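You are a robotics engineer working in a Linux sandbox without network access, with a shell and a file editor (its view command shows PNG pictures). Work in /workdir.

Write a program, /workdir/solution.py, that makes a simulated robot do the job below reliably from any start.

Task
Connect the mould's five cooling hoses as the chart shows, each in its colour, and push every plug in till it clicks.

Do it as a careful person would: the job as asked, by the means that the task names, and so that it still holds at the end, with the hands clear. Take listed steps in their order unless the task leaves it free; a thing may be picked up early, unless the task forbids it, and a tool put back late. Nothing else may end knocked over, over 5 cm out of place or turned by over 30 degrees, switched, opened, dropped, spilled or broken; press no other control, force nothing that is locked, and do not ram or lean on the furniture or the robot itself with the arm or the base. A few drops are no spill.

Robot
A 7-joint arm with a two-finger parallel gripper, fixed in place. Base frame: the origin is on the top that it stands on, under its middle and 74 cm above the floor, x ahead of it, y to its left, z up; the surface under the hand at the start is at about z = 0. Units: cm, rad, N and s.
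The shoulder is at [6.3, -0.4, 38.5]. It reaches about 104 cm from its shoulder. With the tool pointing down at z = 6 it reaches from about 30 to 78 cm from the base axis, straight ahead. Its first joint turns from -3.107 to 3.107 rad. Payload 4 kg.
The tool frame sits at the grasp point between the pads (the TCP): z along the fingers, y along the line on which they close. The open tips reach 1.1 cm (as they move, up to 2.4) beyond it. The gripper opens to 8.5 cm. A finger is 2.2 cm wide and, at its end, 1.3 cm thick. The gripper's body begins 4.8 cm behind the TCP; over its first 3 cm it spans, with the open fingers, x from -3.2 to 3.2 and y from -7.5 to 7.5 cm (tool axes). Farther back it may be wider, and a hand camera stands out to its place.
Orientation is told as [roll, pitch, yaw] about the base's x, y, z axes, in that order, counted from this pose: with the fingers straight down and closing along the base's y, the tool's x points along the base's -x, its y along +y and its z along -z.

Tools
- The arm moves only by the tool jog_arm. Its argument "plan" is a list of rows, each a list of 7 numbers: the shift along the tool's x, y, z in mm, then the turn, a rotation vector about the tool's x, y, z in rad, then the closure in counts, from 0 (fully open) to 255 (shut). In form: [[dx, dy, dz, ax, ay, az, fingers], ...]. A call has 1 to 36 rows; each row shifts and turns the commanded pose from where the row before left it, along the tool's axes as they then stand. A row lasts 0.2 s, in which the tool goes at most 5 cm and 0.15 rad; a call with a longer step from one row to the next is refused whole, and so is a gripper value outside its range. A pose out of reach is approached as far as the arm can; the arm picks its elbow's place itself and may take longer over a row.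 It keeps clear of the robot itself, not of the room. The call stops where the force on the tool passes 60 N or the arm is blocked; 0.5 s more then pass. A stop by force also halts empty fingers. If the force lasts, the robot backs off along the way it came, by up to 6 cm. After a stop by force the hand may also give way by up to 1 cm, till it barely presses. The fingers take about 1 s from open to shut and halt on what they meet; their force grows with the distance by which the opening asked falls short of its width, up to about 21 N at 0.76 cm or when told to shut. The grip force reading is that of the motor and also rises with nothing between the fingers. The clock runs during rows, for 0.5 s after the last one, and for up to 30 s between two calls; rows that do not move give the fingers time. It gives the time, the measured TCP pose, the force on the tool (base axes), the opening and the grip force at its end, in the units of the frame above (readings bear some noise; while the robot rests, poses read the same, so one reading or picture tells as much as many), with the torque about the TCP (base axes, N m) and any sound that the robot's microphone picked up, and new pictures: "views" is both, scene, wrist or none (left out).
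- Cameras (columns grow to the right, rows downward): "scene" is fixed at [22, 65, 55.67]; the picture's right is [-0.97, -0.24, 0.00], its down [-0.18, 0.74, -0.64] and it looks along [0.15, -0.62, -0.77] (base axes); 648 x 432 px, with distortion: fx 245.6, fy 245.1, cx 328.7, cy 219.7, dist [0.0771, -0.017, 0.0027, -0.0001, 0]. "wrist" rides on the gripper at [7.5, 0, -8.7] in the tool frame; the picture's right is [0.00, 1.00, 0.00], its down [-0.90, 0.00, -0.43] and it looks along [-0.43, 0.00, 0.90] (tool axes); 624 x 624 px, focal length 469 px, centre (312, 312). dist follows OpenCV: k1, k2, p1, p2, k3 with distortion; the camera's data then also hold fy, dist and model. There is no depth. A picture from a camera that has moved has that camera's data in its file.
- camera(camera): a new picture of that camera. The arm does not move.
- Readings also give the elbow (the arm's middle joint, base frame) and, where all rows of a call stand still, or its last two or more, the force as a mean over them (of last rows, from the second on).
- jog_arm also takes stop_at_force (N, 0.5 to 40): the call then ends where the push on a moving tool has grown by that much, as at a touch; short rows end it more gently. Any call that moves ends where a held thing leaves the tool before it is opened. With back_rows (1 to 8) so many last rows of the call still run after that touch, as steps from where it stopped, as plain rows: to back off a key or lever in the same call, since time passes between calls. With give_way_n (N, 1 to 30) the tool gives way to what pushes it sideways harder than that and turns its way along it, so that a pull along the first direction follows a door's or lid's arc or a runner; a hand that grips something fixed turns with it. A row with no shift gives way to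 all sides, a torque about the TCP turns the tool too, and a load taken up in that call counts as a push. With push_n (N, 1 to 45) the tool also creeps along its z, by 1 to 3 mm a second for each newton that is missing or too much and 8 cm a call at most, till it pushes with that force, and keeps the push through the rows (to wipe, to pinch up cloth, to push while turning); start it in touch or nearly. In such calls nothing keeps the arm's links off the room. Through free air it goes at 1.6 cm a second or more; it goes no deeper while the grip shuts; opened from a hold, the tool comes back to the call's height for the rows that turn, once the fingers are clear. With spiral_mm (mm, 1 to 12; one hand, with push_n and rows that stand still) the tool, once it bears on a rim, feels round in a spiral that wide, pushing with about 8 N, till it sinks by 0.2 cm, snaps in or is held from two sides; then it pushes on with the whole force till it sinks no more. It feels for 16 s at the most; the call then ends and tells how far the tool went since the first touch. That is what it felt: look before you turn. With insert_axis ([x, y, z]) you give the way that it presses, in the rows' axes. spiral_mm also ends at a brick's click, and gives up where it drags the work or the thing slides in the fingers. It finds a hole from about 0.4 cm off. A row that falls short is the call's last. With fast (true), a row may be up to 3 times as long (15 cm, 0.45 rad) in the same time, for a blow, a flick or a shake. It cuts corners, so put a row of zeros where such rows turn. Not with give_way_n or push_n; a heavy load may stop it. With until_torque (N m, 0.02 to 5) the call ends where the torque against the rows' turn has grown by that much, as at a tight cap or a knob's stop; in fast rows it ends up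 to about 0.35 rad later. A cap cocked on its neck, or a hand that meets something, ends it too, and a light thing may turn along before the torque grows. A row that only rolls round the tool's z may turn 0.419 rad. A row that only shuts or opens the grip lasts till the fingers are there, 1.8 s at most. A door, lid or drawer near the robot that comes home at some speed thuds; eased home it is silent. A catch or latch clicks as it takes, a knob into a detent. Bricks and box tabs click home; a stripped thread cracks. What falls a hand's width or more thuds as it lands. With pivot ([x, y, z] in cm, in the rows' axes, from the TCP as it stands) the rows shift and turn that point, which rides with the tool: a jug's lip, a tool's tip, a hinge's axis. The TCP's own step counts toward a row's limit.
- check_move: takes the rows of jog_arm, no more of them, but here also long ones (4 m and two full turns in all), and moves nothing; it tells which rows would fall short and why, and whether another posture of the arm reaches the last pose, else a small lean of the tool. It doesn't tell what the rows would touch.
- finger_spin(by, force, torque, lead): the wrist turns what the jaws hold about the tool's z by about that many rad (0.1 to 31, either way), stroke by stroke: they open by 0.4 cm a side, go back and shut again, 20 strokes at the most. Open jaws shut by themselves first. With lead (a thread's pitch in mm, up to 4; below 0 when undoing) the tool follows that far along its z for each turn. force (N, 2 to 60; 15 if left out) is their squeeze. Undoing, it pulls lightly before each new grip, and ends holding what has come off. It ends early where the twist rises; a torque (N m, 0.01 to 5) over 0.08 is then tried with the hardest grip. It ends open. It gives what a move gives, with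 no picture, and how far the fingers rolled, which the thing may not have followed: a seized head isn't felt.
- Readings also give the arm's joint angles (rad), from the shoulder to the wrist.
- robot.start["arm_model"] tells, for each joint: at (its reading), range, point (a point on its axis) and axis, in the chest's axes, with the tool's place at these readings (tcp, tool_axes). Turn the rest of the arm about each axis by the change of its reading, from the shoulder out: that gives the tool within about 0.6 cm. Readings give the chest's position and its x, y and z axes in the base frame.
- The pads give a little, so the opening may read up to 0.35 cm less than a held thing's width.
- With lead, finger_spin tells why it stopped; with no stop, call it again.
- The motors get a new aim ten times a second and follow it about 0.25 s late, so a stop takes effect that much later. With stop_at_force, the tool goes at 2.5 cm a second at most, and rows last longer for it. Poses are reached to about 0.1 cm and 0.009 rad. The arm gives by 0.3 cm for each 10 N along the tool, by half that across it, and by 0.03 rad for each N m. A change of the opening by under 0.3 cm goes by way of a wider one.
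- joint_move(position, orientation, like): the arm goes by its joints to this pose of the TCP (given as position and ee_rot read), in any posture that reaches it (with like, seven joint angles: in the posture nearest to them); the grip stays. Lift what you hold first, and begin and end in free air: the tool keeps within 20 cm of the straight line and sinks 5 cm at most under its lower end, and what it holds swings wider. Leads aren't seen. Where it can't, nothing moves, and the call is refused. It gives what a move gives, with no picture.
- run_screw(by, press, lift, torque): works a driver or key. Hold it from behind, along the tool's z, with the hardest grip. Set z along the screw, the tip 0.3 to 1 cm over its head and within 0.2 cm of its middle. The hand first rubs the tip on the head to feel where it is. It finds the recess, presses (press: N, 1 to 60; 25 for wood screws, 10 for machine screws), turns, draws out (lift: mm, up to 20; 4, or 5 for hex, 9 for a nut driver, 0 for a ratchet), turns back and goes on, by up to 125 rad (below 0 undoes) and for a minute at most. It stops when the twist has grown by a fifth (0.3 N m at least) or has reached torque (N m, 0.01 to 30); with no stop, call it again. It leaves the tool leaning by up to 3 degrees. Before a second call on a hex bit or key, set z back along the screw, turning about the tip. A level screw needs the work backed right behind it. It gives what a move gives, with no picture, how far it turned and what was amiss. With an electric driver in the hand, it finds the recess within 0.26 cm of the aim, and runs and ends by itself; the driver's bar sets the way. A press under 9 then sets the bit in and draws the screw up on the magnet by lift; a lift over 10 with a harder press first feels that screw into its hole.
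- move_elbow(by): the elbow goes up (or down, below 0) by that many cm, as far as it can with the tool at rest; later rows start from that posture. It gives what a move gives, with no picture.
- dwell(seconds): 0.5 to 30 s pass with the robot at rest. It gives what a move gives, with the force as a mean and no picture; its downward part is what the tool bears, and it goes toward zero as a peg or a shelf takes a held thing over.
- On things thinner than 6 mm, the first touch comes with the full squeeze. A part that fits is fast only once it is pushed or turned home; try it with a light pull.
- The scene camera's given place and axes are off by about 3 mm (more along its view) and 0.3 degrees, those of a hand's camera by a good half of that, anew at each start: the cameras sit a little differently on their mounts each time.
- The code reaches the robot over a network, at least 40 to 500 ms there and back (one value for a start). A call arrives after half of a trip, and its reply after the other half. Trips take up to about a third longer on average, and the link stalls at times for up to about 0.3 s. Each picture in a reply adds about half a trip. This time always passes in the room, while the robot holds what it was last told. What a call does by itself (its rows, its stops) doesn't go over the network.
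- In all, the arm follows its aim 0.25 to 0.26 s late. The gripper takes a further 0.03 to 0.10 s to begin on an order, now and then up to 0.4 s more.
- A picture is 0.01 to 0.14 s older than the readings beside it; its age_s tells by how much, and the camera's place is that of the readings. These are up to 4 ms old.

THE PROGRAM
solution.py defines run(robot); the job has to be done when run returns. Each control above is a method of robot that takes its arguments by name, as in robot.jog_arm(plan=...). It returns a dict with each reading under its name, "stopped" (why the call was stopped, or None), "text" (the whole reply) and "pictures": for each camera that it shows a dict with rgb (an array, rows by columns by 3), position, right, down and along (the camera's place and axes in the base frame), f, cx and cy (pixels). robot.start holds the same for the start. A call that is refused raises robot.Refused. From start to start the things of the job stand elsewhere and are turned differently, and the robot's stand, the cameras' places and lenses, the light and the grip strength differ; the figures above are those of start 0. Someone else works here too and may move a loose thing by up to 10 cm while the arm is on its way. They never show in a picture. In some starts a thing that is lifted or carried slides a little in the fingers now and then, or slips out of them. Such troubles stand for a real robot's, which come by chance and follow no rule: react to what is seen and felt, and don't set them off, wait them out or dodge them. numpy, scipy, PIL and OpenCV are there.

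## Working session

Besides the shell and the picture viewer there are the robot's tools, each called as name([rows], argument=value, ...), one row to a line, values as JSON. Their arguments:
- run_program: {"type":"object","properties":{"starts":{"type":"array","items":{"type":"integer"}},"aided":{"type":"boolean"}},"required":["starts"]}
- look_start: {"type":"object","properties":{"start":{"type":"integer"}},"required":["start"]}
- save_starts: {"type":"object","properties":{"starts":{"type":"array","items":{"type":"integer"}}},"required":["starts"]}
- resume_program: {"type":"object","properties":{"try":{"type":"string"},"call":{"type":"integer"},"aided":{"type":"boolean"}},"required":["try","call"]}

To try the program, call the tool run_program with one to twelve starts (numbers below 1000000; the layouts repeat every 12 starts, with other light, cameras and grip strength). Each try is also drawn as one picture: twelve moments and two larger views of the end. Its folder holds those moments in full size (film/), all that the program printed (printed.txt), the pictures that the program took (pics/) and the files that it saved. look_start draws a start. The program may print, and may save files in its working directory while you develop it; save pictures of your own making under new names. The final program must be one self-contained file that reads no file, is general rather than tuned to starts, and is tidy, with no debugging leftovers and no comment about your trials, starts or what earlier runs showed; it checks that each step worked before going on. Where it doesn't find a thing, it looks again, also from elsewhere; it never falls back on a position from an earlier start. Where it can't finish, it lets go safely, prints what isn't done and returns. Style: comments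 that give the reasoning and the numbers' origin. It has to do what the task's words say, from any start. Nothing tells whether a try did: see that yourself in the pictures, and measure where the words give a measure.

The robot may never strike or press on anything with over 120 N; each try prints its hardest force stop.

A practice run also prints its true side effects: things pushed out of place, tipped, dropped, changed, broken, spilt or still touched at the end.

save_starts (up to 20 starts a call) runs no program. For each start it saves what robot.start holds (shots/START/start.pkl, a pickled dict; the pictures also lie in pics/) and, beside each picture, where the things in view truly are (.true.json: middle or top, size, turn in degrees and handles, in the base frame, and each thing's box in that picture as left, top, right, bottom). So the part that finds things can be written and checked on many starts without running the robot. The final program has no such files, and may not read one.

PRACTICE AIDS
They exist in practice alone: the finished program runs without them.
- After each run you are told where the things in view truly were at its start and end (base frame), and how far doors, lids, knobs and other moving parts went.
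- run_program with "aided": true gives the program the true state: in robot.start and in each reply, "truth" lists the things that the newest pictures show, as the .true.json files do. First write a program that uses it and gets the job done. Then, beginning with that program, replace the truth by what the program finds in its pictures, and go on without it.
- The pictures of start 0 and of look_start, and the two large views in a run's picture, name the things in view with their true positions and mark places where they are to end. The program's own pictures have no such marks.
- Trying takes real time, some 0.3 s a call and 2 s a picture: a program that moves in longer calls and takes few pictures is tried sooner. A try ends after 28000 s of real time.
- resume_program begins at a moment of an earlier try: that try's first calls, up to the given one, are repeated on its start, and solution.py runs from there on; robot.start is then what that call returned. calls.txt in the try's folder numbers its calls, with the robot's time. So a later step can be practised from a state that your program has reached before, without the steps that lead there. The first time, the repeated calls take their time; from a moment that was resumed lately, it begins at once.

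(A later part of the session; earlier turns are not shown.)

```bash
cd /workdir; cat dev/p4_plug.py; cat dev/p5_hold.py
```

```text
# ---------------------------------------------------------------- plugs in pictures

class Plug:
    """A plug's colour, the point where the hose enters it, and its axis towards the tip."""

    def __init__(self, colour, back, axis, score=0.0, socket=None):
        self.colour, self.back, self.axis = colour, np.asarray(back, float), unit(axis)
        self.score, self.socket = score, socket

    def moved(self, p, R):
        return Plug(self.colour, p + R @ self.back, R @ self.axis, self.score)

    def in_tool(self, p, R):
        return self.moved(-R.T @ p, R.T)

    def at(self, s):
        return self.back + np.multiply.outer(s, self.axis)

    def apart(self, other):
        ends = np.array([0.0, PLUG_LENGTH])
        return norm(self.at(ends) - other.at(ends)).max()


def outline():
    """Points on the edges of a plug as a camera sees it. Each row holds the place (along the
    plug, sideways, towards the camera), the outward normal (along, sideways) and a weight."""
    def flank(s, radius, weight=1.0):
        return [(s, side * radius, 0, 0, side, weight) for side in (-1, 1)]

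    def ring(s, radius, angles, out, weight):
        return [(s, radius * math.sin(a), radius * math.cos(a), out, 0, weight) for a in angles]

    sleeve = [row for s in (0.9, 1.5, 2.1, 2.7) for row in flank(s, SLEEVE_RADIUS)]
    sleeve += flank(0.3, 0.65) + flank(-0.4, HOSE_RADIUS)
    sleeve += ring(SLEEVE_END, SLEEVE_RADIUS, (-0.7, -0.3, 0.3, 0.7), 1, 1.5)
    sleeve += ring(0.0, 0.58, (-1.1, -0.5, 0.5, 1.1), -1, 1.0)
    brass = flank(3.7, HEX_RADIUS, 0.5) + flank(4.5, NIPPLE_RADIUS) + flank(5.0, NIPPLE_RADIUS)
    brass += ring(SLEEVE_END, SLEEVE_RADIUS, (-0.7, 0.7), -1, 0.5)
    brass += ring(PLUG_LENGTH, 0.3, (-0.5, 0.5), 1, 2.0)
    return np.array(sleeve + brass), len(sleeve)


OUTLINE, SLEEVE_ROWS = outline()


def plug_scores(views, colour, back, axis, reach, sharp=0.0):
    """How well plug poses fit the pictures, from 0 to 1.

    Colours are compared reach cm inside and outside the outline. Highlights and reflections
    blur those, so a share of the score (sharp) can go to any step in the raw picture."""
    s, side, near, out_s, out_side, weight = OUTLINE.T
    total, count = 0.0, 0.0
    for view in views:
        ray = unit(back + 2.7 * axis - view.eye)
        sideways = unit(np.cross(axis, ray))
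        # A tip that points at the camera shows its far rim in outline.
        lift = near * np.where(s == PLUG_LENGTH, np.sign(dot(ray, axis))[:, None], 1)
        frame = np.stack([axis, sideways, np.cross(axis, sideways)], 1)
        points = back[:, None] + np.stack([s + 0 * lift, side + 0 * lift, lift], -1) @ frame
        uv = view.project(points)
        normal = view.project(points + 0.1 * np.c_[out_s, out_side, 0 * s] @ frame) - uv
        length = norm(normal)[..., None] + 1e-6
        step = normal / length * np.maximum(1.2, 10 * reach * length)
        both = np.stack([uv - step, uv + step])
        inside, outside = np.concatenate([lookup(view.maps[colour], both[:, :, :SLEEVE_ROWS]),
                                          lookup(view.maps["brass"], both[:, :, SLEEVE_ROWS:])], -1)
        fit = inside - outside
        if sharp:
            inside, outside = lookup(view.rgb, np.stack([uv - normal / length, uv + normal / length]))
            contrast = norm(inside - outside) / (norm(inside + outside) + 0.15)
            fit = (1 - sharp) * fit + sharp * 1.5 * contrast / (contrast + 0.15)
        seen = weight * view.shows(points, uv) / weight.sum()
        total, count = total + (seen * fit).sum(1), count + seen.sum(1)
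    return total / np.maximum(count, min(2, len(views)))


def climb(score, x, spread, rounds, rng):
    """Random search for the best score near x, narrowing as the best samples gather."""
    scatter = np.diag(spread)
    for _ in range(rounds):
        tries = x + rng.standard_normal((100, len(x))) @ scatter
        best = tries[np.argsort(-score(tries))[:14]]
        steps, x = best - x, best.mean(0)
        scatter = np.linalg.cholesky(0.7 * steps.T @ steps / 14 + 0.3 * scatter.T @ scatter).T
    return x


def fit_plug(views, plug, stages):
    """Refine a plug's pose. A stage is (reach, sharp) for plug_scores and a search radius."""
    rng = np.random.default_rng(0)
    views = [view for view in views if view.shows(plug.at(np.array([0.0, 2.7, 5.0]))).any()] or views
    for reach, sharp, radius in stages:
        middle, axis, turns = plug.at(2.7), plug.axis, np.array(square_to(plug.axis))

        def pose(x):
            tilted = unit(axis + x[:, 3:] @ turns)
            return middle + x[:, :3] - 2.7 * tilted, tilted

        def score(x):
            back, tilted = pose(x)
            sunk = np.maximum(0, 0.7 - back[:, 2] - tilted[:, 2] * np.array([[0.75], [HEX_END]])).max(0)
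            return plug_scores(views, plug.colour, back, tilted, reach, sharp) - 0.5 * sunk

        back, axis = pose(climb(score, np.zeros(5), radius * np.array([1, 1, 1, 0.4, 0.4]), 6, rng)[None])
        plug = Plug(plug.colour, back[0], axis[0])
    plug.score = plug_scores(views, plug.colour, plug.back[None], plug.axis[None], 0.25)[0]
    return plug


ROUGH = ((0.35, 0.0, 0.5), (0.15, 0.0, 0.2))
FINE = ((0.4, 0.0, 0.6), (0.15, 0.0, 0.2), (0.1, 0.6, 0.07))


def fit_held(view, plug, R):
    """Refine the pose of a plug between the pads, which leave it only their own plane.

    One picture tells its distance by its length, but its tilt only faintly, so it is taken
    to have stayed as it was unless the picture says otherwise."""
    rng, flat = np.random.default_rng(0), R[:, 1]
    frame = np.array([plug.axis, np.cross(flat, plug.axis), flat])

    def pose(x):
        axis = unit(plug.axis + x[:, 3:] @ frame[1:])
        return plug.at(2.2) + x[:, :3] @ frame - 2.2 * axis, axis

    def score(x, reach, sharp):
        unlikely = np.log1p((x / [0.4, 0.12, 0.12, 0.015, 0.03]) ** 2).sum(1)
        return plug_scores([view], plug.colour, *pose(x), reach, sharp) - 0.012 * unlikely

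    slides = np.arange(-2.0, 2.1, 0.1)[:, None] * np.eye(5)[0]
    x = slides[score(slides, 0.3, 0.0).argmax()]
    for reach, sharp, radius in ((0.25, 0.0, 0.3), (0.12, 0.5, 0.2), (0.1, 0.75, 0.1)):
        x = climb(lambda y: score(y, reach, sharp), x, radius * np.array([0.6, 1, 0.3, 0.3, 0.1]), 9, rng)
    back, axis = pose(x[None])
    return Plug(plug.colour, back[0], axis[0], plug_scores([view], plug.colour, back, axis, 0.25)[0])


def sphere(count):
    """Directions spread evenly on a spiral."""
    z = 1 - (2 * np.arange(count) + 1) / count
    return heading(2.39996 * np.arange(count)) * np.sqrt(1 - z * z)[:, None] + z[:, None] * UP


def share(views, name, points):
    """The part of the pictures showing these points in which they are of that colour."""
    seen = np.array([view.shows(points) for view in views])
    return (seen * [view.at(name, points) for view in views]).sum(0) / np.maximum(seen.sum(0), 2)


def plug_guesses(views, sockets):
    """Rough plug poses, the best first: brass that the pictures agree on, a sleeve behind it."""
    spots = [np.zeros((0, 3))]
    for view in views:
        blobs = view.maps["fitting"]
        peaks = np.argwhere((blobs > 0.45) & (blobs == cv2.dilate(blobs, np.ones((9, 9)))))[:150, ::-1]
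        if len(peaks):
            along = view.on_level(peaks[:, None], np.arange(0.75, 25, 0.3)[:, None])
            spots.append(along[np.arange(len(peaks)), share(views, "fitting", along).argmax(1)])
    spots = np.concatenate(spots)
    spots = spots[norm((spots[:, None] - (sockets - UP)) * [1, 1, 0.8]).min(-1) > 1.5]
    if not len(spots):
        return []
    agreed, kept = share(views, "fitting", spots), []
    for i in np.argsort(-agreed):
        if agreed[i] > 0.3 and (not kept or norm(spots[kept] - spots[i]).min() > 0.7):
            kept.append(i)
    spots, axes, guesses = spots[kept[:120]], sphere(200), []
    behind = spots[:, None, None] - axes[:, None] * np.array([[1.8], [3.0]])
    for colour in COLOURS if kept else ():
        sleeve = (share(views, colour, behind) * (behind[..., 2] > 0.1)).mean(-1)
        spot, way = np.nonzero((sleeve > 0.45) & (sleeve >= np.sort(sleeve, 1)[:, -6, None]))
        if len(spot):
            spot, way, s = np.tile(spot, 3), np.tile(way, 3), np.repeat([3.5, 4.1, 4.7], len(spot))
            back = spots[spot] - s[:, None] * axes[way]
            scores = plug_scores(views, colour, back, axes[way], 0.45)
            best = [max(np.flatnonzero(spot == i), key=scores.__getitem__) for i in set(spot)]
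            guesses += [Plug(colour, back[i], axes[way[i]], scores[i]) for i in best if scores[i] > 0.22]
    return sorted(guesses, key=lambda guess: -guess.score)


# ---------------------------------------------------------------- hoses in pictures

STRIDE = 1.5  # of a traced hose


def trail_maps(view):
    """For each colour, the price of a hose's centre line at each pixel: 0 on the middle of a
    thin stripe of it, 1 on plain ground, between on wide fields and under other hoses."""
    masks = {c: cv2.morphologyEx((view.maps[c] > 0.5).astype(np.uint8), cv2.MORPH_CLOSE, np.ones((3, 3)))
             for c in COLOURS}
    anything = cv2.dilate(np.maximum.reduce([*masks.values(), view.maps["fitting"] > 0.3]), np.ones((3, 3)))
    for colour, mask in masks.items():
        inside = cv2.distanceTransform(mask, cv2.DIST_L2, 5)
        outside = cv2.distanceTransform(1 - mask, cv2.DIST_L2, 5)
        widest = cv2.dilate(inside, np.ones((13, 13)))
        price = np.where(mask, 0.4 * (1 - inside / np.maximum(widest, 1)), np.minimum(0.4 + outside / 8, 1))
        price = np.where(mask & (widest > 12), 0.35, np.where(anything, np.minimum(price, 0.6), price))
        view.maps[colour + " trail"] = cv2.GaussianBlur(price.astype(np.float32), (0, 0), 1.0)


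def trail_price(views, colour, points):
    total, count = 0.0, 0.0
    for view in views:
        uv = view.project(points)
        seen = view.shows(points, uv)
        total, count = total + seen * lookup(view.maps[colour + " trail"], uv), count + seen
    # What fewer than two pictures show is neither ruled out nor confirmed.
    missing = np.maximum(0, 2.2 - count)
    return (total + 0.7 * missing) / (count + missing)


def rank_in_cell(keys):
    """For each row, how many earlier rows round to the same whole numbers."""
    cells = np.round(keys).astype(np.int64) @ (997 ** np.arange(keys.shape[1]))
    order = np.argsort(cells, kind="stable")
    rank = np.empty(len(cells), int)
    rank[order] = np.arange(len(cells)) - np.searchsorted(cells[order], cells[order])
    return rank


def trace(views, plug, room, goal=None, taken=None):
    """Follow the hose from a plug for its whole length, keeping the best ways at each stride.

    goal is the far plug, if known; taken is a search tree of points on other hoses.
    Gives the ways, each running two strides on into the far plug, and their mean prices."""
    rng = np.random.default_rng(0)
    ways, heads, bends, prices = plug.back[None, None], -plug.axis[None], np.zeros((1, 3)), np.zeros(1)
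    strides = round(HOSE_LENGTH[plug.colour] / STRIDE)
    stride = HOSE_LENGTH[plug.colour] / strides
    for left in range(strides - 1, -3, -1):
        parent = np.repeat(np.arange(len(ways)), max(8, 2400 // len(ways)))
        # A springy hose changes its bend but slowly.
        change = rng.standard_normal((len(parent), 3)) * rng.choice([0.08, 0.25], (len(parent), 1))
        head = unit(heads[parent] + 0.7 * bends[parent] + change)
        bend, point = head - heads[parent], ways[parent, -1] + head * stride
        price = prices[parent] + trail_price(views, plug.colour, point)
        price += 0.6 * dot(bend, bend) + 1.4 * norm(bend - 0.7 * bends[parent]) ** 2
        price += 2 * np.maximum(0, 0.3 - np.minimum(point[:, 2], room.distance(point) + 0.5))
        price += 0.2 * np.maximum(0, point[:, 2] - 14 - 0.4 * HOSE_LENGTH[plug.colour])  # no arch is higher
        if taken:
            price += 0.5 * (taken.query(point, distance_upper_bound=0.5)[0] < 0.5)
        ahead = np.maximum(0, norm(point - goal.back) - stride * abs(left) - 1.5) if goal else 0.0
        # No place may hold many ways, so that both branches at a crossing live on.
        keep = np.argsort(price + ahead)
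        keep = keep[rank_in_cell(np.c_[point / 0.3, head / 0.25][keep]) == 0]
        keep = keep[rank_in_cell(point[keep] / 1.5) < 20][:300]
        ways = np.concatenate([ways[parent[keep]], point[keep, None]], 1)
        heads, bends, prices = head[keep], bend[keep], price[keep]
    return ways, prices / (strides + 2)


class Hose:
    """A hose as the pictures show it: its centre line, a Plug at either end (a seated one
    first), and a price that tells how poorly they show it."""

    def __init__(self, line, plugs, price):
        self.line, self.plugs, self.price = line, plugs, price
        self.colour, self.seated = plugs[0].colour, sum(plug.socket is not None for plug in plugs)

    def body(self):
        """Balls (x, y, z, radius) that fill the hose and its plugs."""
        s = np.array([0.6, 1.3, 2.0, 2.7, 3.5, 4.3, 5.0])
        line = resample(self.line, 0.5)
        return np.concatenate([np.c_[line, np.full(len(line), HOSE_RADIUS)]] + [
            np.c_[plug.at(s), np.where(s < HEX_END, 0.8, NIPPLE_RADIUS)] for plug in self.plugs])


def seated(colour, name, sockets):
    """The plug that is home in a socket: its hex rests on the mouth."""
    return Plug(colour, sockets[name] + HEX_END * UP, -UP, 0.85, name)


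def arch(plugs):
    """A hose between two seated plugs as it would stand by itself, for where its trace is lost."""
    t = np.linspace(0, 1, 25)[:, None]
    span = plugs[0].back + (plugs[1].back - plugs[0].back) * t * t * (3 - 2 * t)
    lines = [span + 4 * t * (1 - t) * rise * UP for rise in range(5, 25)]
    return Hose(min(lines, key=lambda line: abs(norm(np.diff(line, axis=0)).sum() - HOSE_LENGTH[plugs[0].colour])),
                plugs, 0.5)


def loose_plugs(views, sockets):
    tried, plugs = [], []
    for guess in plug_guesses(views, sockets):
        if len(tried) < 22 and not (any(p.colour == guess.colour and p.apart(guess) < 1.5 for p in tried) or any(
                p.score > 0.7 and norm(p.at(3.8) - guess.at(3.8)) < 1.2 for p in tried)):
            tried.append(fit_plug(views, guess, ROUGH))
    for plug in sorted(tried, key=lambda p: -p.score):
        if plug.score > 0.4 and all(norm(plug.at(3.8) - other.at(3.8)) > 1.1 for other in plugs):
            plugs.append(plug)
    return plugs


def far_plug(views, colour, ways, prices):
    """The plug that best ends one of the traced ways; its score is 0 where none is seen."""
    # The strides don't measure the length exactly, so it may sit a little either way.
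    way, shift = np.repeat(np.arange(len(ways)), 5), np.tile([-1.6, -0.8, 0, 0.8, 1.6], len(ways))
    axis = unit(ways[way, -1] - ways[way, -3])
    back = ways[way, -3] + shift[:, None] * axis
    best = (plug_scores(views, colour, back, axis, 0.45) - 4 * prices[way]).argmax()
    far = fit_plug(views, Plug(colour, back[best], axis[best]), ROUGH)
    return far if far.score > 0.3 else Plug(colour, ways[way[best], -3], axis[best])


def hose_options(views, room, plug, ends, known):
    """The hose from a plug to each of the ends that it may have; known if there is but one."""
    ways, prices = trace(views, plug, room, ends[0] if known else None)
    if not known:
        far = far_plug(views, plug.colour, ways, prices)
        ends = ends + [far] * all(far.apart(end) > 2 for end in ends)
    for end in ends:
        miss = np.maximum(0, norm(ways[:, -3] - end.back) - 1.2) + norm(unit(ways[:, -1] - ways[:, -3]) - end.axis)
        best = (prices + 0.05 * miss).argmin()
        if miss[best] < 4:
            line = np.r_[ways[best, :-3], [end.back]]
            price = prices[best] + 0.05 * miss[best] + 0.2 * (1.7 - plug.score - end.score)
            yield Hose(line[::-1], [end, plug], price) if end.socket else Hose(line, [plug, end], price)


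def find_hoses(views, room, sockets, home):
    """All hoses that the pictures show; home names the sockets that have their plugs."""
    def gain(choice):
        total = sum(0.6 + 0.3 * hose.seated - hose.price for hose in choice)
        for one, other in itertools.combinations(choice, 2):
            if any(norm(a.at(2.7) - b.at(2.7)) < 1.1 for a in one.plugs for b in other.plugs):
                return -1.0
            total -= 0.4 * np.mean(cKDTree(resample(one.line, 0.3)).query(other.line)[0] < 0.5)
        return total

    plugs, hoses = loose_plugs(views, np.array(list(sockets.values()))), []
    for colour in COLOURS:
        lines = [[seated(colour, name, sockets) for name in names if name in home]
                 for kind, *names in CHART if kind == colour]
        ends = [line[0] for line in lines if len(line) == 1]
        wanted = sum(2 - len(line) for line in lines)
        ends += [plug for plug in plugs if plug.colour == colour][:wanted + bool(wanted)]
        options = []
        for line in lines:
            if len(line) == 2:
                options += [arch(line), *hose_options(views, room, line[0], line[1:], True),
                            *hose_options(views, room, line[1], line[:1], True)]
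        for plug in ends:
            partners = [end for end in ends if end is not plug and not (end.socket and plug.socket)]
            options += hose_options(views, room, plug, partners, False)
        choices = (choice for size in range(len(lines) + 1) for choice in itertools.combinations(options, size))
        # No more hoses can lie loose than the chart has lines not yet begun.
        hoses += max((choice for choice in choices if sum(not hose.seated for hose in choice) <= lines.count([])), key=gain)
    return hoses

# ---------------------------------------------------------------- ways to hold

# The pads are 2.2 cm wide and end 2.35 cm beyond the TCP when nearly shut. On a leaning
# hand this corner of them is the one that reaches down round a plug.
PAD_CORNER = np.array([-1.1, 0.0, 2.35])
READY = 2.3  # the opening on the way in: 0.4 cm to spare on each side of a sleeve
LEANS = np.radians([45, 35, 55, 25, 12, 0])  # of the fingers towards the tip, from square on
ROLLS = np.radians(np.r_[0:360:15, -6, 6])  # round the plug, from straight above


def holds(points, axes, leans, rolls):
    """Tool poses that put the pads on a round thing at one of the points, clear of the bench.

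    Gives the poses, and for each its point's index, its lean and how far the pads reach
    past the thing's axis."""
    index, lean, roll = (grid.ravel() for grid in np.meshgrid(np.arange(len(points)), leans, rolls))
    axis, cos, sin = axes[index], np.cos(lean)[:, None], np.sin(lean)[:, None]
    below = across(-UP + [1e-3, 0, 0], axis)
    inward = below * np.cos(roll)[:, None] + np.cross(axis, below) * np.sin(roll)[:, None]
    x, z = axis * cos - inward * sin, axis * sin + inward * cos
    R = np.stack([x, np.cross(z, x), z], -1)
    # The pads' other corner may lead by 1.5 cm at most, or it would land on the socket.
    p = points[index] + axis * np.minimum(0, 1.5 - 2.2 * cos) - R @ PAD_CORNER
    corners = np.array([(x, y * (READY / 2 + 1.3), PAD_CORNER[2]) for x in (-1.1, 1.1) for y in (-1, 1)])
    height = place(corners, p, R)[..., 2].min(1) - 0.13
    depth = np.minimum(0.7, height / np.maximum(-inward[:, 2], 1e-3))
    fits = depth > 0.2
    return (p + inward * depth[:, None])[fits], R[fits], index[fits], lean[fits], depth[fits]


def crowding(room, p, R, backs=(0.0, 1.2, 3.0, 7.0)):
    """A price for what is near the hand as it comes in along its fingers; infinite if it can't."""
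    fingers = finger_balls(READY)
    between = np.array([(x, y, z, 0.5) for x in (-0.5, 0.5) for y in (-0.6, 0.6) for z in (0.7, 1.7)])
    balls = np.r_[between, fingers, HAND_BALLS]
    pads = balls[:, 3] < 0.7
    centres = place(balls, p[:, None] - np.array(backs)[:, None] * R[:, None, :, 2], R[:, None])
    hard = (room.clearance(centres, balls[:, 3]) + 0.9 * pads).min((1, 2))
    soft = room.hose_gap(centres, balls[:, 3]).min(1)
    # The hand may brush a hose aside, but the pads mustn't land on one or take it in.
    pinched, brushed = soft[:, pads].min(1), soft[:, ~pads].min(1)
    price = 2 * np.maximum(0, 1.2 - hard) + 4 * np.maximum(0, 0.4 - pinched) + np.maximum(0, 0.8 - brushed)
    return np.where((hard > 0.3) & (pinched > -0.15) & (brushed > -2.0), price, np.inf)


def plug_holds(room, plug, leans=LEANS, rolls=ROLLS):
    """The clear holds on a plug's sleeve that let it be stood in a socket, the best first."""
    p, R, _, lean, depth = holds(plug.at(2.2)[None], plug.axis[None], leans, rolls)
    # At 45 degrees the hand clears the bench when taking the plug and the block when seating it.
    price = crowding(room, p, R) + 5 * np.maximum(0, 0.6 - depth) + 2 * np.abs(lean - LEANS[0])
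    order = [i for i in np.argsort(price) if price[i] < np.inf and depth[i] > 0.35]
    return p[order], R[order], price[order], lean[order]


def stood_up(held, headings):
    """The tool's axes that point a held plug down, the fingers towards each of the headings."""
    inward = across(UP, held.axis)
    own = np.column_stack([held.axis, inward, np.cross(held.axis, inward)])
    flat = heading(headings)
    return np.stack([0 * flat - UP, flat, np.cross(-UP, flat)], -1) @ own.T
```

```bash
cd /workdir; cat dev/p3_view.py; cat dev/dbg.py dev/fake.py dev/off.py dev/t8.py dev/lg.sh
```

```text
# ---------------------------------------------------------------- pictures

def ramp(x, zero, one):
    return np.clip((x - zero) / (one - zero), 0, 1)


def lookup(image, uv):
    """Bilinear values of an image at pixel positions; 0 outside it."""
    flat = np.zeros((-(-uv[..., 0].size // 1024) * 1024, 2), np.float32)
    flat[:uv[..., 0].size] = np.clip(uv.reshape(-1, 2), -9, 9999)
    values = cv2.remap(image, flat.reshape(-1, 1024, 2), None, cv2.INTER_LINEAR)
    return values.reshape(len(flat), -1)[:uv[..., 0].size].reshape(uv.shape[:-1] + image.shape[2:])


class View:
    """A picture of the hand camera: its place, and how much each pixel is of each colour."""

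    def __init__(self, picture, mount, opening):
        self.given = (np.array(picture["position"], float), Rotation.from_matrix(
            np.column_stack([picture["right"], picture["down"], picture["along"]])).as_matrix())
        self.f = picture["f"]
        self.centre = np.array([picture["cx"], picture["cy"]]) - 0.5
        self.size = np.array(picture["rgb"].shape[1::-1])
        self.correct(mount.error)
        self.open, self.sight = self.clear_of_fingers(mount, opening), None
        rgb = cv2.GaussianBlur(picture["rgb"].astype(np.float32), (0, 0), 0.6) / 255
        # The bench is grey, so the weakly coloured pixels tell the cast and the exposure.
        top = rgb.max(2)
        grey = (top - rgb.min(2) < 0.22 * top) & (top > 0.2) & (top < 0.95) & (self.open > 0)
        cast = np.median(rgb[grey], axis=0) if grey.sum() > 500 else np.full(3, 0.6, np.float32)
        self.rgb = np.minimum(rgb * (cast.mean() / cast), np.maximum(rgb, cast.mean() / cast.max()))
        r, g, b = np.moveaxis(self.rgb, -1, 0)
        top = self.rgb.max(2) + 0.04
        red = ramp((r - np.maximum(g, b)) / top, 0.22, 0.46)
        blue = ramp((b - r) / top, 0.26, 0.52)
        brass = ramp((np.minimum(r, 1.15 * g) - b) / top, 0.09, 0.26) * ramp(g / (r + 0.01), 0.5, 0.66)
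        black = ramp(top / cast.mean(), 0.74, 0.5) * (1 - np.maximum(np.maximum(red, blue), brass))
        self.maps = {"red": red, "blue": blue, "black": black, "brass": brass}
        for name, image in self.maps.items():
            self.maps[name] = (image * self.open).astype(np.float32)
        # Brass as round blobs, with the highlights on it filled in.
        filled = cv2.morphologyEx(self.maps["brass"], cv2.MORPH_CLOSE, np.ones((7, 7)))
        self.maps["fitting"] = cv2.GaussianBlur(filled, (0, 0), 2.5)

    def correct(self, error):
        eye, axes = self.given
        self.eye, self.axes = eye + axes @ error[:3], axes @ spin(error[3:])

    def clear_of_fingers(self, mount, opening):
        mask = np.ones(self.size[::-1], np.uint8)
        balls = HAND_BALLS[:0] if opening is None else np.r_[finger_balls(opening), HAND_BALLS[:2]]
        for (x, y, depth), radius in zip((balls[:, :3] - mount.place) @ mount.axes, balls[:, 3]):
            if depth > 4:
                u, v = self.centre + self.f * np.array([x, y]) / depth
                cv2.circle(mask, (int(u), int(v)), int(self.f * (radius + 0.4) / depth), 0, -1)
        return mask.astype(np.float32)

    def depth(self, points):
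        return (points - self.eye) @ self.axes[:, 2]

    def project(self, points):
        local = (points - self.eye) @ self.axes
        return self.centre + self.f * local[..., :2] / np.maximum(local[..., 2:], 1.0)

    def rays(self, uv):
        xy = (np.asarray(uv, float) - self.centre) / self.f
        return unit(np.concatenate([xy, np.ones_like(xy[..., :1])], -1) @ self.axes.T)

    def on_level(self, uv, z):
        ray = self.rays(uv)
        return self.eye + ray * (z - self.eye[2]) / np.minimum(ray[..., 2:], -0.05)

    def at(self, name, points):
        return lookup(self.maps[name], self.project(points))

    def hide_behind(self, blocks):
        """Note for each pixel how deep the camera sees before it meets one of the blocks."""
        rays = self.rays(np.stack(np.meshgrid(*(np.arange(1, n, 3) for n in self.size)), -1))
        far = np.full(rays.shape[:2], 999.0)
        for centre, half, axes, _ in blocks:
            faces = (np.array([-half, half]) - (self.eye - centre) @ axes) / (rays @ axes + 1e-9)[..., None, :]
            enter, leave = faces.min(-2).max(-1), faces.max(-2).min(-1)
            far = np.where((enter < leave) & (enter > 0), np.minimum(far, enter), far)
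        self.sight = cv2.resize((far * (rays @ self.axes[:, 2])).astype(np.float32), tuple(self.size),
                                interpolation=cv2.INTER_NEAREST)

    def shows(self, points, uv=None):
        uv = self.project(points) if uv is None else uv
        seen = lookup(self.open, uv)
        return seen if self.sight is None else seen * (self.depth(points) < lookup(self.sight, uv) + 0.3)


class Mount:
    """Where the camera sits on the tool, and the error of that: a shift and a turn."""

    def __init__(self, arm, picture):
        self.place = arm.R.T @ (np.array(picture["position"]) - arm.p)
        axes = np.column_stack([picture["right"], picture["down"], picture["along"]])
        self.axes = Rotation.from_matrix(arm.R.T @ axes).as_matrix()
        self.error = np.zeros(6)

    def poses(self, eyes, targets, downs):
        """Tool poses that aim the camera at the targets, the picture's foot towards downs."""
        along = unit(targets - eyes)
        down = across(downs, along)
        R = np.stack([np.cross(down, along), down, along + 0 * down], -1) @ self.axes.T
        return eyes - R @ self.place, R


# ---------------------------------------------------------------- the sockets

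MANIFOLD_U = -25.0  # the manifold's middle from the mould's, near enough for a first look
SOCKET_PATTERN = {**MOULD, **{k: (u + MANIFOLD_U, v, z) for k, (u, v, z) in MANIFOLD.items()}}


def block_sockets(block, pose):
    x, y, yaw = pose
    return {name: spin(UP * yaw) @ at + (x, y, 0) for name, at in block.items()}


def ring_map(view, corner, cell, cells, z):
    """How much each cell of a level grid looks like a brass disc on other ground."""
    x, y = np.meshgrid(*(corner[i] + cell * np.arange(cells) for i in (0, 1)))
    brass = view.at("brass", np.stack([x, y, np.full_like(x, z)], -1))
    k = np.arange(-math.ceil(2.4 / cell), math.ceil(2.4 / cell) + 1) * cell
    r = np.hypot(k[:, None], k)
    inner, outer = (r > 0.45) & (r < 1.0), (r > 1.7) & (r < 2.4)
    kernel = inner / inner.sum() - 1.5 * outer / outer.sum()
    return np.clip(cv2.filter2D(brass, -1, kernel.astype(np.float32)), 0, 0.6) / 0.6


def match_pattern(view, pattern, middle, span, yaws, slack):
    """The pose at which the most sockets of a pattern lie on brass discs, and its score."""
    cell = 0.25
    cells = int(2 * (span + 32) / cell)
    corner = np.asarray(middle[:2]) - (span + 32)
    wide = np.ones((2 * int(slack / cell) + 1,) * 2, np.uint8)
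    rings = {z: cv2.dilate(ring_map(view, corner, cell, cells, z), wide)
             for z in {at[2] for at in pattern.values()}}
    stride, edge, best = (2 if slack else 1), int(32 / cell), (-1.0, None)
    for yaw in yaws:
        total = 0.0
        for name, at in block_sockets(pattern, (0, 0, yaw)).items():
            i, j = np.round(at[:2] / cell).astype(int) + edge
            ring = rings[pattern[name][2]]
            total = total + ring[j:j + cells - 2 * edge:stride, i:i + cells - 2 * edge:stride]
        row, column = np.unravel_index(total.argmax(), total.shape)
        if total.max() > best[0]:
            best = (total.max(), (*(corner + cell * (edge + stride * np.array([column, row]))), yaw))
    return best[1], best[0] / len(pattern)


def sight_station(view):
    """Rough poses of the mould and the manifold in a picture from above, and a score of 0 to 1."""
    middle = view.on_level(view.centre, 9.0)
    pose, score = match_pattern(view, SOCKET_PATTERN, middle, 45, np.radians(np.arange(0, 360, 2)), 0.5)
    yaws = pose[2] + np.radians(np.arange(-8, 8.1, 1))
    mould = match_pattern(view, MOULD, pose, 2, yaws, 0)[0]
    manifold = match_pattern(view, MANIFOLD, pose[:2] + MANIFOLD_U * heading(pose[2])[:2], 3, yaws, 0)[0]
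    return mould, manifold, score


def find_bore(view, guess, span):
    """The pixel at the middle of a socket's bore, or None where it isn't plainly seen.

    Seen square on, a bore mirrors the lamp; only those that show dark are used."""
    rim = heading(np.linspace(0, 2 * math.pi, 24, endpoint=False))
    if view.shows(guess + 1.3 * rim).min() < 0.9:
        return None
    k = np.linspace(-span, span, 2 * int(span / 0.05) + 1)
    centres = guess + np.stack(np.meshgrid(k, k, [0.0]), -1).reshape(-1, 1, 3)
    inside, outside = (lookup(view.rgb[..., 0], view.project(centres + r * rim)) for r in (0.25, 0.62))
    best = (np.percentile(outside, 15, axis=1) - np.percentile(inside, 85, axis=1)).argmax()
    dark, light, middle = np.median(inside[best]), np.percentile(outside[best], 15), centres[best, 0]
    if light < 1.4 * dark + 0.05 or view.at("brass", middle + 0.7 * rim).mean() < 0.35:
        return None
    # Along each spoke, the edge is where the bore has turned half as light as its surround.
    radii = np.linspace(0.2, 0.62, 22)
    for _ in range(2):
        spokes = lookup(view.rgb[..., 0], view.project(middle + radii[:, None, None] * rim))
        level = (spokes - dark) / np.maximum(spokes[-4:].mean(0) - dark, 0.05)
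        edge = radii[0] + (radii[1] - radii[0]) * ramp(level, 0.7, 0.3).sum(0)
        middle = middle + 2 * (edge[:, None] * rim).mean(0)
    return view.project(middle) if edge.std() < 0.05 and abs(edge.mean() - BORE_RADIUS) < 0.1 else None


def calibrate(views, mould, manifold):
    """Fit the camera's mounting error and both blocks' poses to the bores in all views.

    Gives the error, the poses, and the number of bores in each view that fit."""
    def sockets(x):
        found = {**block_sockets(MOULD, x[6:9]), **block_sockets(MANIFOLD, x[9:12])}
        return {name: at + UP * x[12] for name, at in found.items()}

    def misses(x, marks):
        for view in views:
            view.correct(x[:6])
        at = sockets(x)
        return np.array([views[i].project(at[name]) - uv for i, name, uv in marks]).reshape(-1, 2)

    # The mount is said to be off by about 0.2 cm and 0.003 rad; that holds what the views leave free.
    spread = np.r_[[0.25] * 3, [0.005] * 3, [99] * 6, 0.15]
    x = first = np.r_[np.zeros(6), mould, manifold, 0.0]
    for span in (1.0, 0.4):
        marks = [(i, name, uv) for i, view in enumerate(views) for name, at in sockets(x).items()
                 for uv in [find_bore(view, at, span)] if uv is not None]
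        x = least_squares(lambda y: np.r_[misses(y, marks).ravel() / 0.5, (y - first) / spread], x,
                          loss="soft_l1", x_scale=np.minimum(spread, 0.1)).x
        off = norm(misses(x, marks))
    fitting = [(i, name) for (i, name, _), miss in zip(marks, off) if miss < 2.0]
    log('calibrate', len(marks), len(fitting), 'rms %.2f' % np.sqrt(np.mean(np.minimum(off, 2) ** 2)), 'err', x[:3], x[3:6] * 1000, 'dz %.2f' % x[12])
    calibrate.marks = marks
    return x[:6], x[6:9], x[9:12], sockets(x), fitting


import pickle, time, sys
np.set_printoptions(precision=2, suppress=True, linewidth=200)
LOG = open('log.txt', 'a') if __name__ != 'offline' else sys.stdout
DEBUG = {'n': 0, 'truth': []}
def log(*a):
    print(*a, file=LOG, flush=True)
def _true(job):
    r = job.arm.robot.camera(camera='wrist') if 'truth' in job.arm.robot.start else {}
    T = r.get('truth', []); out = []
    C = [np.array(x['centre']) for x in T if x['name'] == 'hose plug']
    E = [np.array(e) for t in T if t['name'].endswith(' hose') for e in t['corners']]
    for c in C:
        e = min(E, key=lambda e: abs(norm(c - e) - 2.5)) if E else c
        out.append((c, unit(c - e)))
    return out
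def log_plug(job, what, seen, before, views):
    T = _true(job); R = job.arm.R; s = ''
    DEBUG['k'] = DEBUG.get('k', 0) + 1
    if __name__ != 'offline': pickle.dump(dict(T=T, p=job.arm.p, R=R, before=before.__dict__, seen=seen.__dict__, eyes=[v.given[0] for v in views], error=job.station.mount.error, opening=job.arm.opening, blocks=job.station.blocks.boxes), open('%s%02d.pkl' % (what, DEBUG['k']), 'wb'))
    if T:
        c, d = min(T, key=lambda t: norm(t[0] - seen.at(2.7))); s = f'true err {R.T @ (seen.at(2.7) - c)} axis {R.T @ (seen.axis - d)}'
    log(' ', what, 'score %.2f' % seen.score, 'moved', R.T @ (seen.at(2.7) - before.at(2.7)), R.T @ (seen.axis - before.axis), s)
def log_truth(job, what, held, mouth):
    T = []; a = job.arm
    if T:
        c, d = min(T, key=lambda t: norm(t[0] - a.p)); log(' ', what, 'true tip', job.station.axes.T @ (c + 2.7 * d - mouth), 'thought', job.station.axes.T @ (a.p + a.R @ held.at(5.4) - mouth))
def log_hoses(st, views):
    DEBUG['n'] += 1
    log('survey', DEBUG['n'], len(views), 'views', 't %.0f' % DEBUG['t'], 'cpu %.0f' % time.process_time())
    for h in st.hoses:
        log('   ', h.colour, '%.2f' % h.price, *[p.socket or f'{np.round(st.local(p.at(2.7))).astype(int)} {p.score:.2f}' for p in h.plugs], 'top %.0f' % h.line[:, 2].max())
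    ims = []
    for v in views[:8]:
        im = (np.clip(v.rgb, 0, 1) * 255).astype(np.uint8).copy()
        for i, h in enumerate(st.hoses):
            col = [(0, 255, 0), (255, 255, 0), (255, 0, 255), (0, 255, 255), (255, 255, 255)][i % 5]
            cv2.polylines(im, [np.int32(v.project(h.line) * 8)], False, col, 1, cv2.LINE_AA, 3)
            for p in h.plugs: cv2.arrowedLine(im, *[tuple(map(int, x)) for x in v.project(p.at(np.array([0, 5.4])))], col, 1, cv2.LINE_AA, tipLength=.3)
        ims.append(cv2.resize(im, (480, 480), interpolation=cv2.INTER_AREA))
    while len(ims) % 4: ims.append(0 * ims[0])
    if __name__ != 'offline' and ims:
        cv2.imwrite('survey%02d.jpg' % DEBUG['n'], np.vstack([np.hstack(ims[i:i + 4]) for i in range(0, len(ims), 4)])[..., ::-1])
        pickle.dump(dict(hoses=[(h.line, [p.__dict__ for p in h.plugs], h.price) for h in st.hoses], eyes=[v.given[0] for v in views], error=st.mount.error, sockets=st.sockets, q=st.arm.q, boxes=st.arm.room.boxes, blocks=st.blocks.boxes, frame=(st.origin, st.axes, st.yaw), bows=st.arm.bows), open('survey%02d.pkl' % DEBUG['n'], 'wb'))
exec(open('/workdir/dev/off.py').read())
import traceback
class Fake:
    class Refused(Exception): pass
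    def __init__(s, start, q):
        s.start = start; s.kin = Kinematics(start); s.q = np.array(q); s.op = 8.5; s.trail = []; s.n = 0
    def reply(s, **k):
        p, R = s.kin.forward(s.q)[:2]; s.n += 1
        return {'position': p, 'ee_rot': Rotation.from_matrix(R @ FINGERS_DOWN).as_euler('xyz'), 'joint angles': s.q, 'opening': s.op, 'wrist_force': [0, 0, 0], 'stopped': None, 'time': 0, **k}
    def joint_move(s, position, orientation, like):
        R = Rotation.from_euler('xyz', orientation).as_matrix() @ FINGERS_DOWN
        q = s.kin.solve(np.array([position]), R[None], np.array([like]), 10)[0][0]
        s.trail += list(np.linspace(s.q, q, 8)); s.q = q; return s.reply()
    def jog_arm(s, plan, **o):
        p, R = s.kin.forward(s.q)[:2]
        for r in plan:
            p = p + R @ np.array(r[:3]) / 10; R = R @ spin(r[3:6]); s.q = s.kin.solve(p[None], R[None], s.q[None], 6)[0][0]; s.trail.append(s.q)
        s.op = max(1.47, 8.55 * (1 - plan[-1][6] / 255)); return s.reply()
def run_dir(run, n): return '/workdir/runs/%03d_start%d' % (run, n)
def start_dict(n):
    return pickle.load(open(f'/workdir/shots/{n if os.path.exists(f"/workdir/shots/{n}") else n % 12}/start.pkl', 'rb'))
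def job_at(run, n, k):
    d = pickle.load(open(run_dir(run, n) + '/survey%02d.pkl' % k, 'rb'))
    rb = Fake(start_dict(n), d['q']); job = Job(rb); st = job.station; job.arm.read(rb.reply())
    S = d['sockets']; o, ax, yaw = d['frame']; m = np.mean([S[x] for x in 'ABCD'], 0); e = S['A'] - S['C'] + S['B'] - S['D']
    st.furnish(np.r_[o[:2], yaw], np.r_[m[:2], math.atan2(e[1], e[0])]); st.sockets = S; st.mount.error = d['error']
    st.hoses = [Hose(l, [Plug(**p) for p in ps], pr) for l, ps, pr in d['hoses']]
    job.home = set(); name = None
    for l in open(run_dir(run, n) + '/log.txt'):
        if l.startswith('CONNECT'): name = l.split()[3]
        if l.startswith(('  push', '  poke')) and 'snap' in l: job.home.add(name)
        if l.startswith('survey %d ' % k): break
    for nme in job.home: job.arm.room.add(S[nme] + 2 * UP, (0, 0, 1.3), radius=HEX_RADIUS)
    job.arm.room = st.room_without(); job.front = 26.5; job.d = d
    return job
_pics = {}
def views_at(run, n, d, mount, blocks, opening=8.5, after=0):
    if (run, n) not in _pics:
        fs = sorted(glob.glob(run_dir(run, n) + '/pics/*wrist.json'), key=lambda f: int(os.path.basename(f).split('_')[0]))
        _pics[run, n] = fs, np.array([json.load(open(f))['position'] for f in fs])
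    fs, P = _pics[run, n]; out = []
    for e in d['eyes']:
        i = norm(P - e).argmin(); v = View(loadpic(fs[i]), mount, opening); v.hide_behind(blocks); v.file = fs[i]; out.append(v)
    return out
import glob, os, json, types
__name__ = 'offline'
for f in ['p1_geom.py', 'dbg.py'] + sorted(glob.glob('/workdir/dev/p[2-9]*.py')):
    exec(compile(open(os.path.join('/workdir/dev', f)).read(), f, 'exec'))
def loadpic(f):
    f = f.replace('.png', '').replace('.json', '')
    d = json.load(open(f + '.json')); d = {k: (np.array(v) if isinstance(v, list) else v) for k, v in d.items()}
    d['rgb'] = cv2.imread(f + '.png')[..., ::-1].copy(); return d
def start_of(n):
    s = pickle.load(open(f'/workdir/shots/{n}/start.pkl', 'rb')); a = Arm(types.SimpleNamespace(start=s))
    return a, Mount(a, s['pictures']['wrist'])
def survey_dir(n): return glob.glob(f'/workdir/runs/00[89]_start{n}')[0]
def survey_pics(n): return [loadpic(f) for f in sorted(glob.glob(survey_dir(n) + '/pics/*wrist.png'))[1:]]
def save(name, ims, cols):
    ims = list(ims)
    while len(ims) % cols: ims.append(np.zeros_like(ims[0]))
    cv2.imwrite('/workdir/v/' + name, np.vstack([np.hstack(ims[i:i + cols]) for i in range(0, len(ims), cols)])[..., ::-1])
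STA = pickle.load(open('/workdir/dev/station.pkl', 'rb'))
def blocks_of(n):
    mo = STA[n][1]; Rm = spin(UP * mo[2]); o = np.r_[mo[:2], 0]; r = Room(); r.boxes = r.boxes[:1]
    r.add(o + Rm @ [0.7, 0, 4.15], (11.7, 5.8, 4.15), mo[2]); r.add(o + Rm @ [-25, 0, 2.9], (5.6, 5, 2.9), mo[2]); return r.boxes
def true_plugs(T):
    out = []
    for t in T:
        if t['name'].endswith(' hose'):
            for e in np.unique(np.array(t['corners']), axis=0):
                c = [np.array(x['centre']) for x in T if x['name'] == 'hose plug']
                c = sorted(c, key=lambda x: abs(norm(x - e) - 2.5))
                if c and abs(norm(c[0] - e) - 2.5) < 0.2: out.append(Plug(t['name'].split()[0], c[0] - 2.7 * unit(c[0] - e), c[0] - e))
    return out
def draw(v, hoses, size=480):
    im = (np.clip(v.rgb, 0, 1) * 255).astype(np.uint8).copy()
    for i, h in enumerate(hoses):
        col = [(0, 255, 0), (255, 255, 0), (255, 0, 255), (0, 255, 255), (255, 255, 255)][i % 5]
        cv2.polylines(im, [np.int32(v.project(h.line) * 8)], False, col, 1, cv2.LINE_AA, 3)
        for p in h.plugs: cv2.arrowedLine(im, *[tuple(map(int, x)) for x in v.project(p.at(np.array([0, 5.4])))], col, 1, cv2.LINE_AA, tipLength=.3)
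    return cv2.resize(im, (size, size), interpolation=cv2.INTER_AREA)
def check(hoses, TT, tol=.5):
    T = []
    for tt in TT:
        for q in true_plugs(tt):
            if all(q.apart(x) > .3 for x in T): T.append(q)
    pl = [p for h in hoses for p in h.plugs]
    for q in T:
        p = min(pl, key=lambda p: p.apart(q))
        if p.apart(q) > tol: print('  OFF', q.colour, q.at(2.7), p.colour, '%.2f' % p.score, p.at(2.7) - q.at(2.7), '%.0f deg' % np.degrees(np.arccos(min(1, p.axis @ q.axis))))
    C = [(t['name'][:-5], np.array(t['centre'])) for tt in TT for t in tt if t['name'].endswith(' hose')]
    print('  ', [(h.colour, round(float(h.price), 2), [round(float(p.score), 2) for p in h.plugs], round(float(min(norm(resample(h.line, .2) - c).min() for k, c in C if k == h.colour)), 2)) for h in hoses])
exec(open('/workdir/dev/fake.py').read())
Station.picture = lambda s, **k: None
fit_plug = lambda v, p, st: p
Job.check_held = lambda s, h: h
Job.seat = lambda s, h, n: print('  seat OK')
log_plug = lambda *a: None
_log = log
log = lambda *a: None if str(a[0]).startswith(('  plan', '  at', '  open')) else _log(*a)
for run, n, k in [(13, 1, 1), (13, 1, 5), (13, 2, 8), (13, 2, 12), (13, 4, 1), (13, 6, 1), (13, 7, 1)]:
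    job = job_at(run, n, k); print(run, n, k, 'robot at', job.station.local(np.zeros(3)))
    try: job.step()
    except Stuck as e:
        tb = traceback.extract_tb(e.__traceback__); print('  FAIL', [(f.name, f.lineno) for f in tb], 'q', job.arm.q, 'p', job.station.local(job.arm.p), 'gap', job.arm.gaps(job.arm.q))
# condensed log: lg.sh run start from to
grep -v '^  plan\|^STOPPED stopped in row [0-9]*: the force on the tool changed\|^sight\|^  at grip\|^  pull\|^  opening\|^joint_move refused' runs/$1_start$2/log.txt | awk '/^    [rb]/{sub(/^ +/,""); printf " | %s", $0; next} {printf "\n%s", $0}' | sed -e 's/ top [0-9]*//g; s/ cpu [0-9]*//; s/  */ /g; s/true err.*//' | cut -c1-${5:-250} | sed -n "$3,$4p"
```

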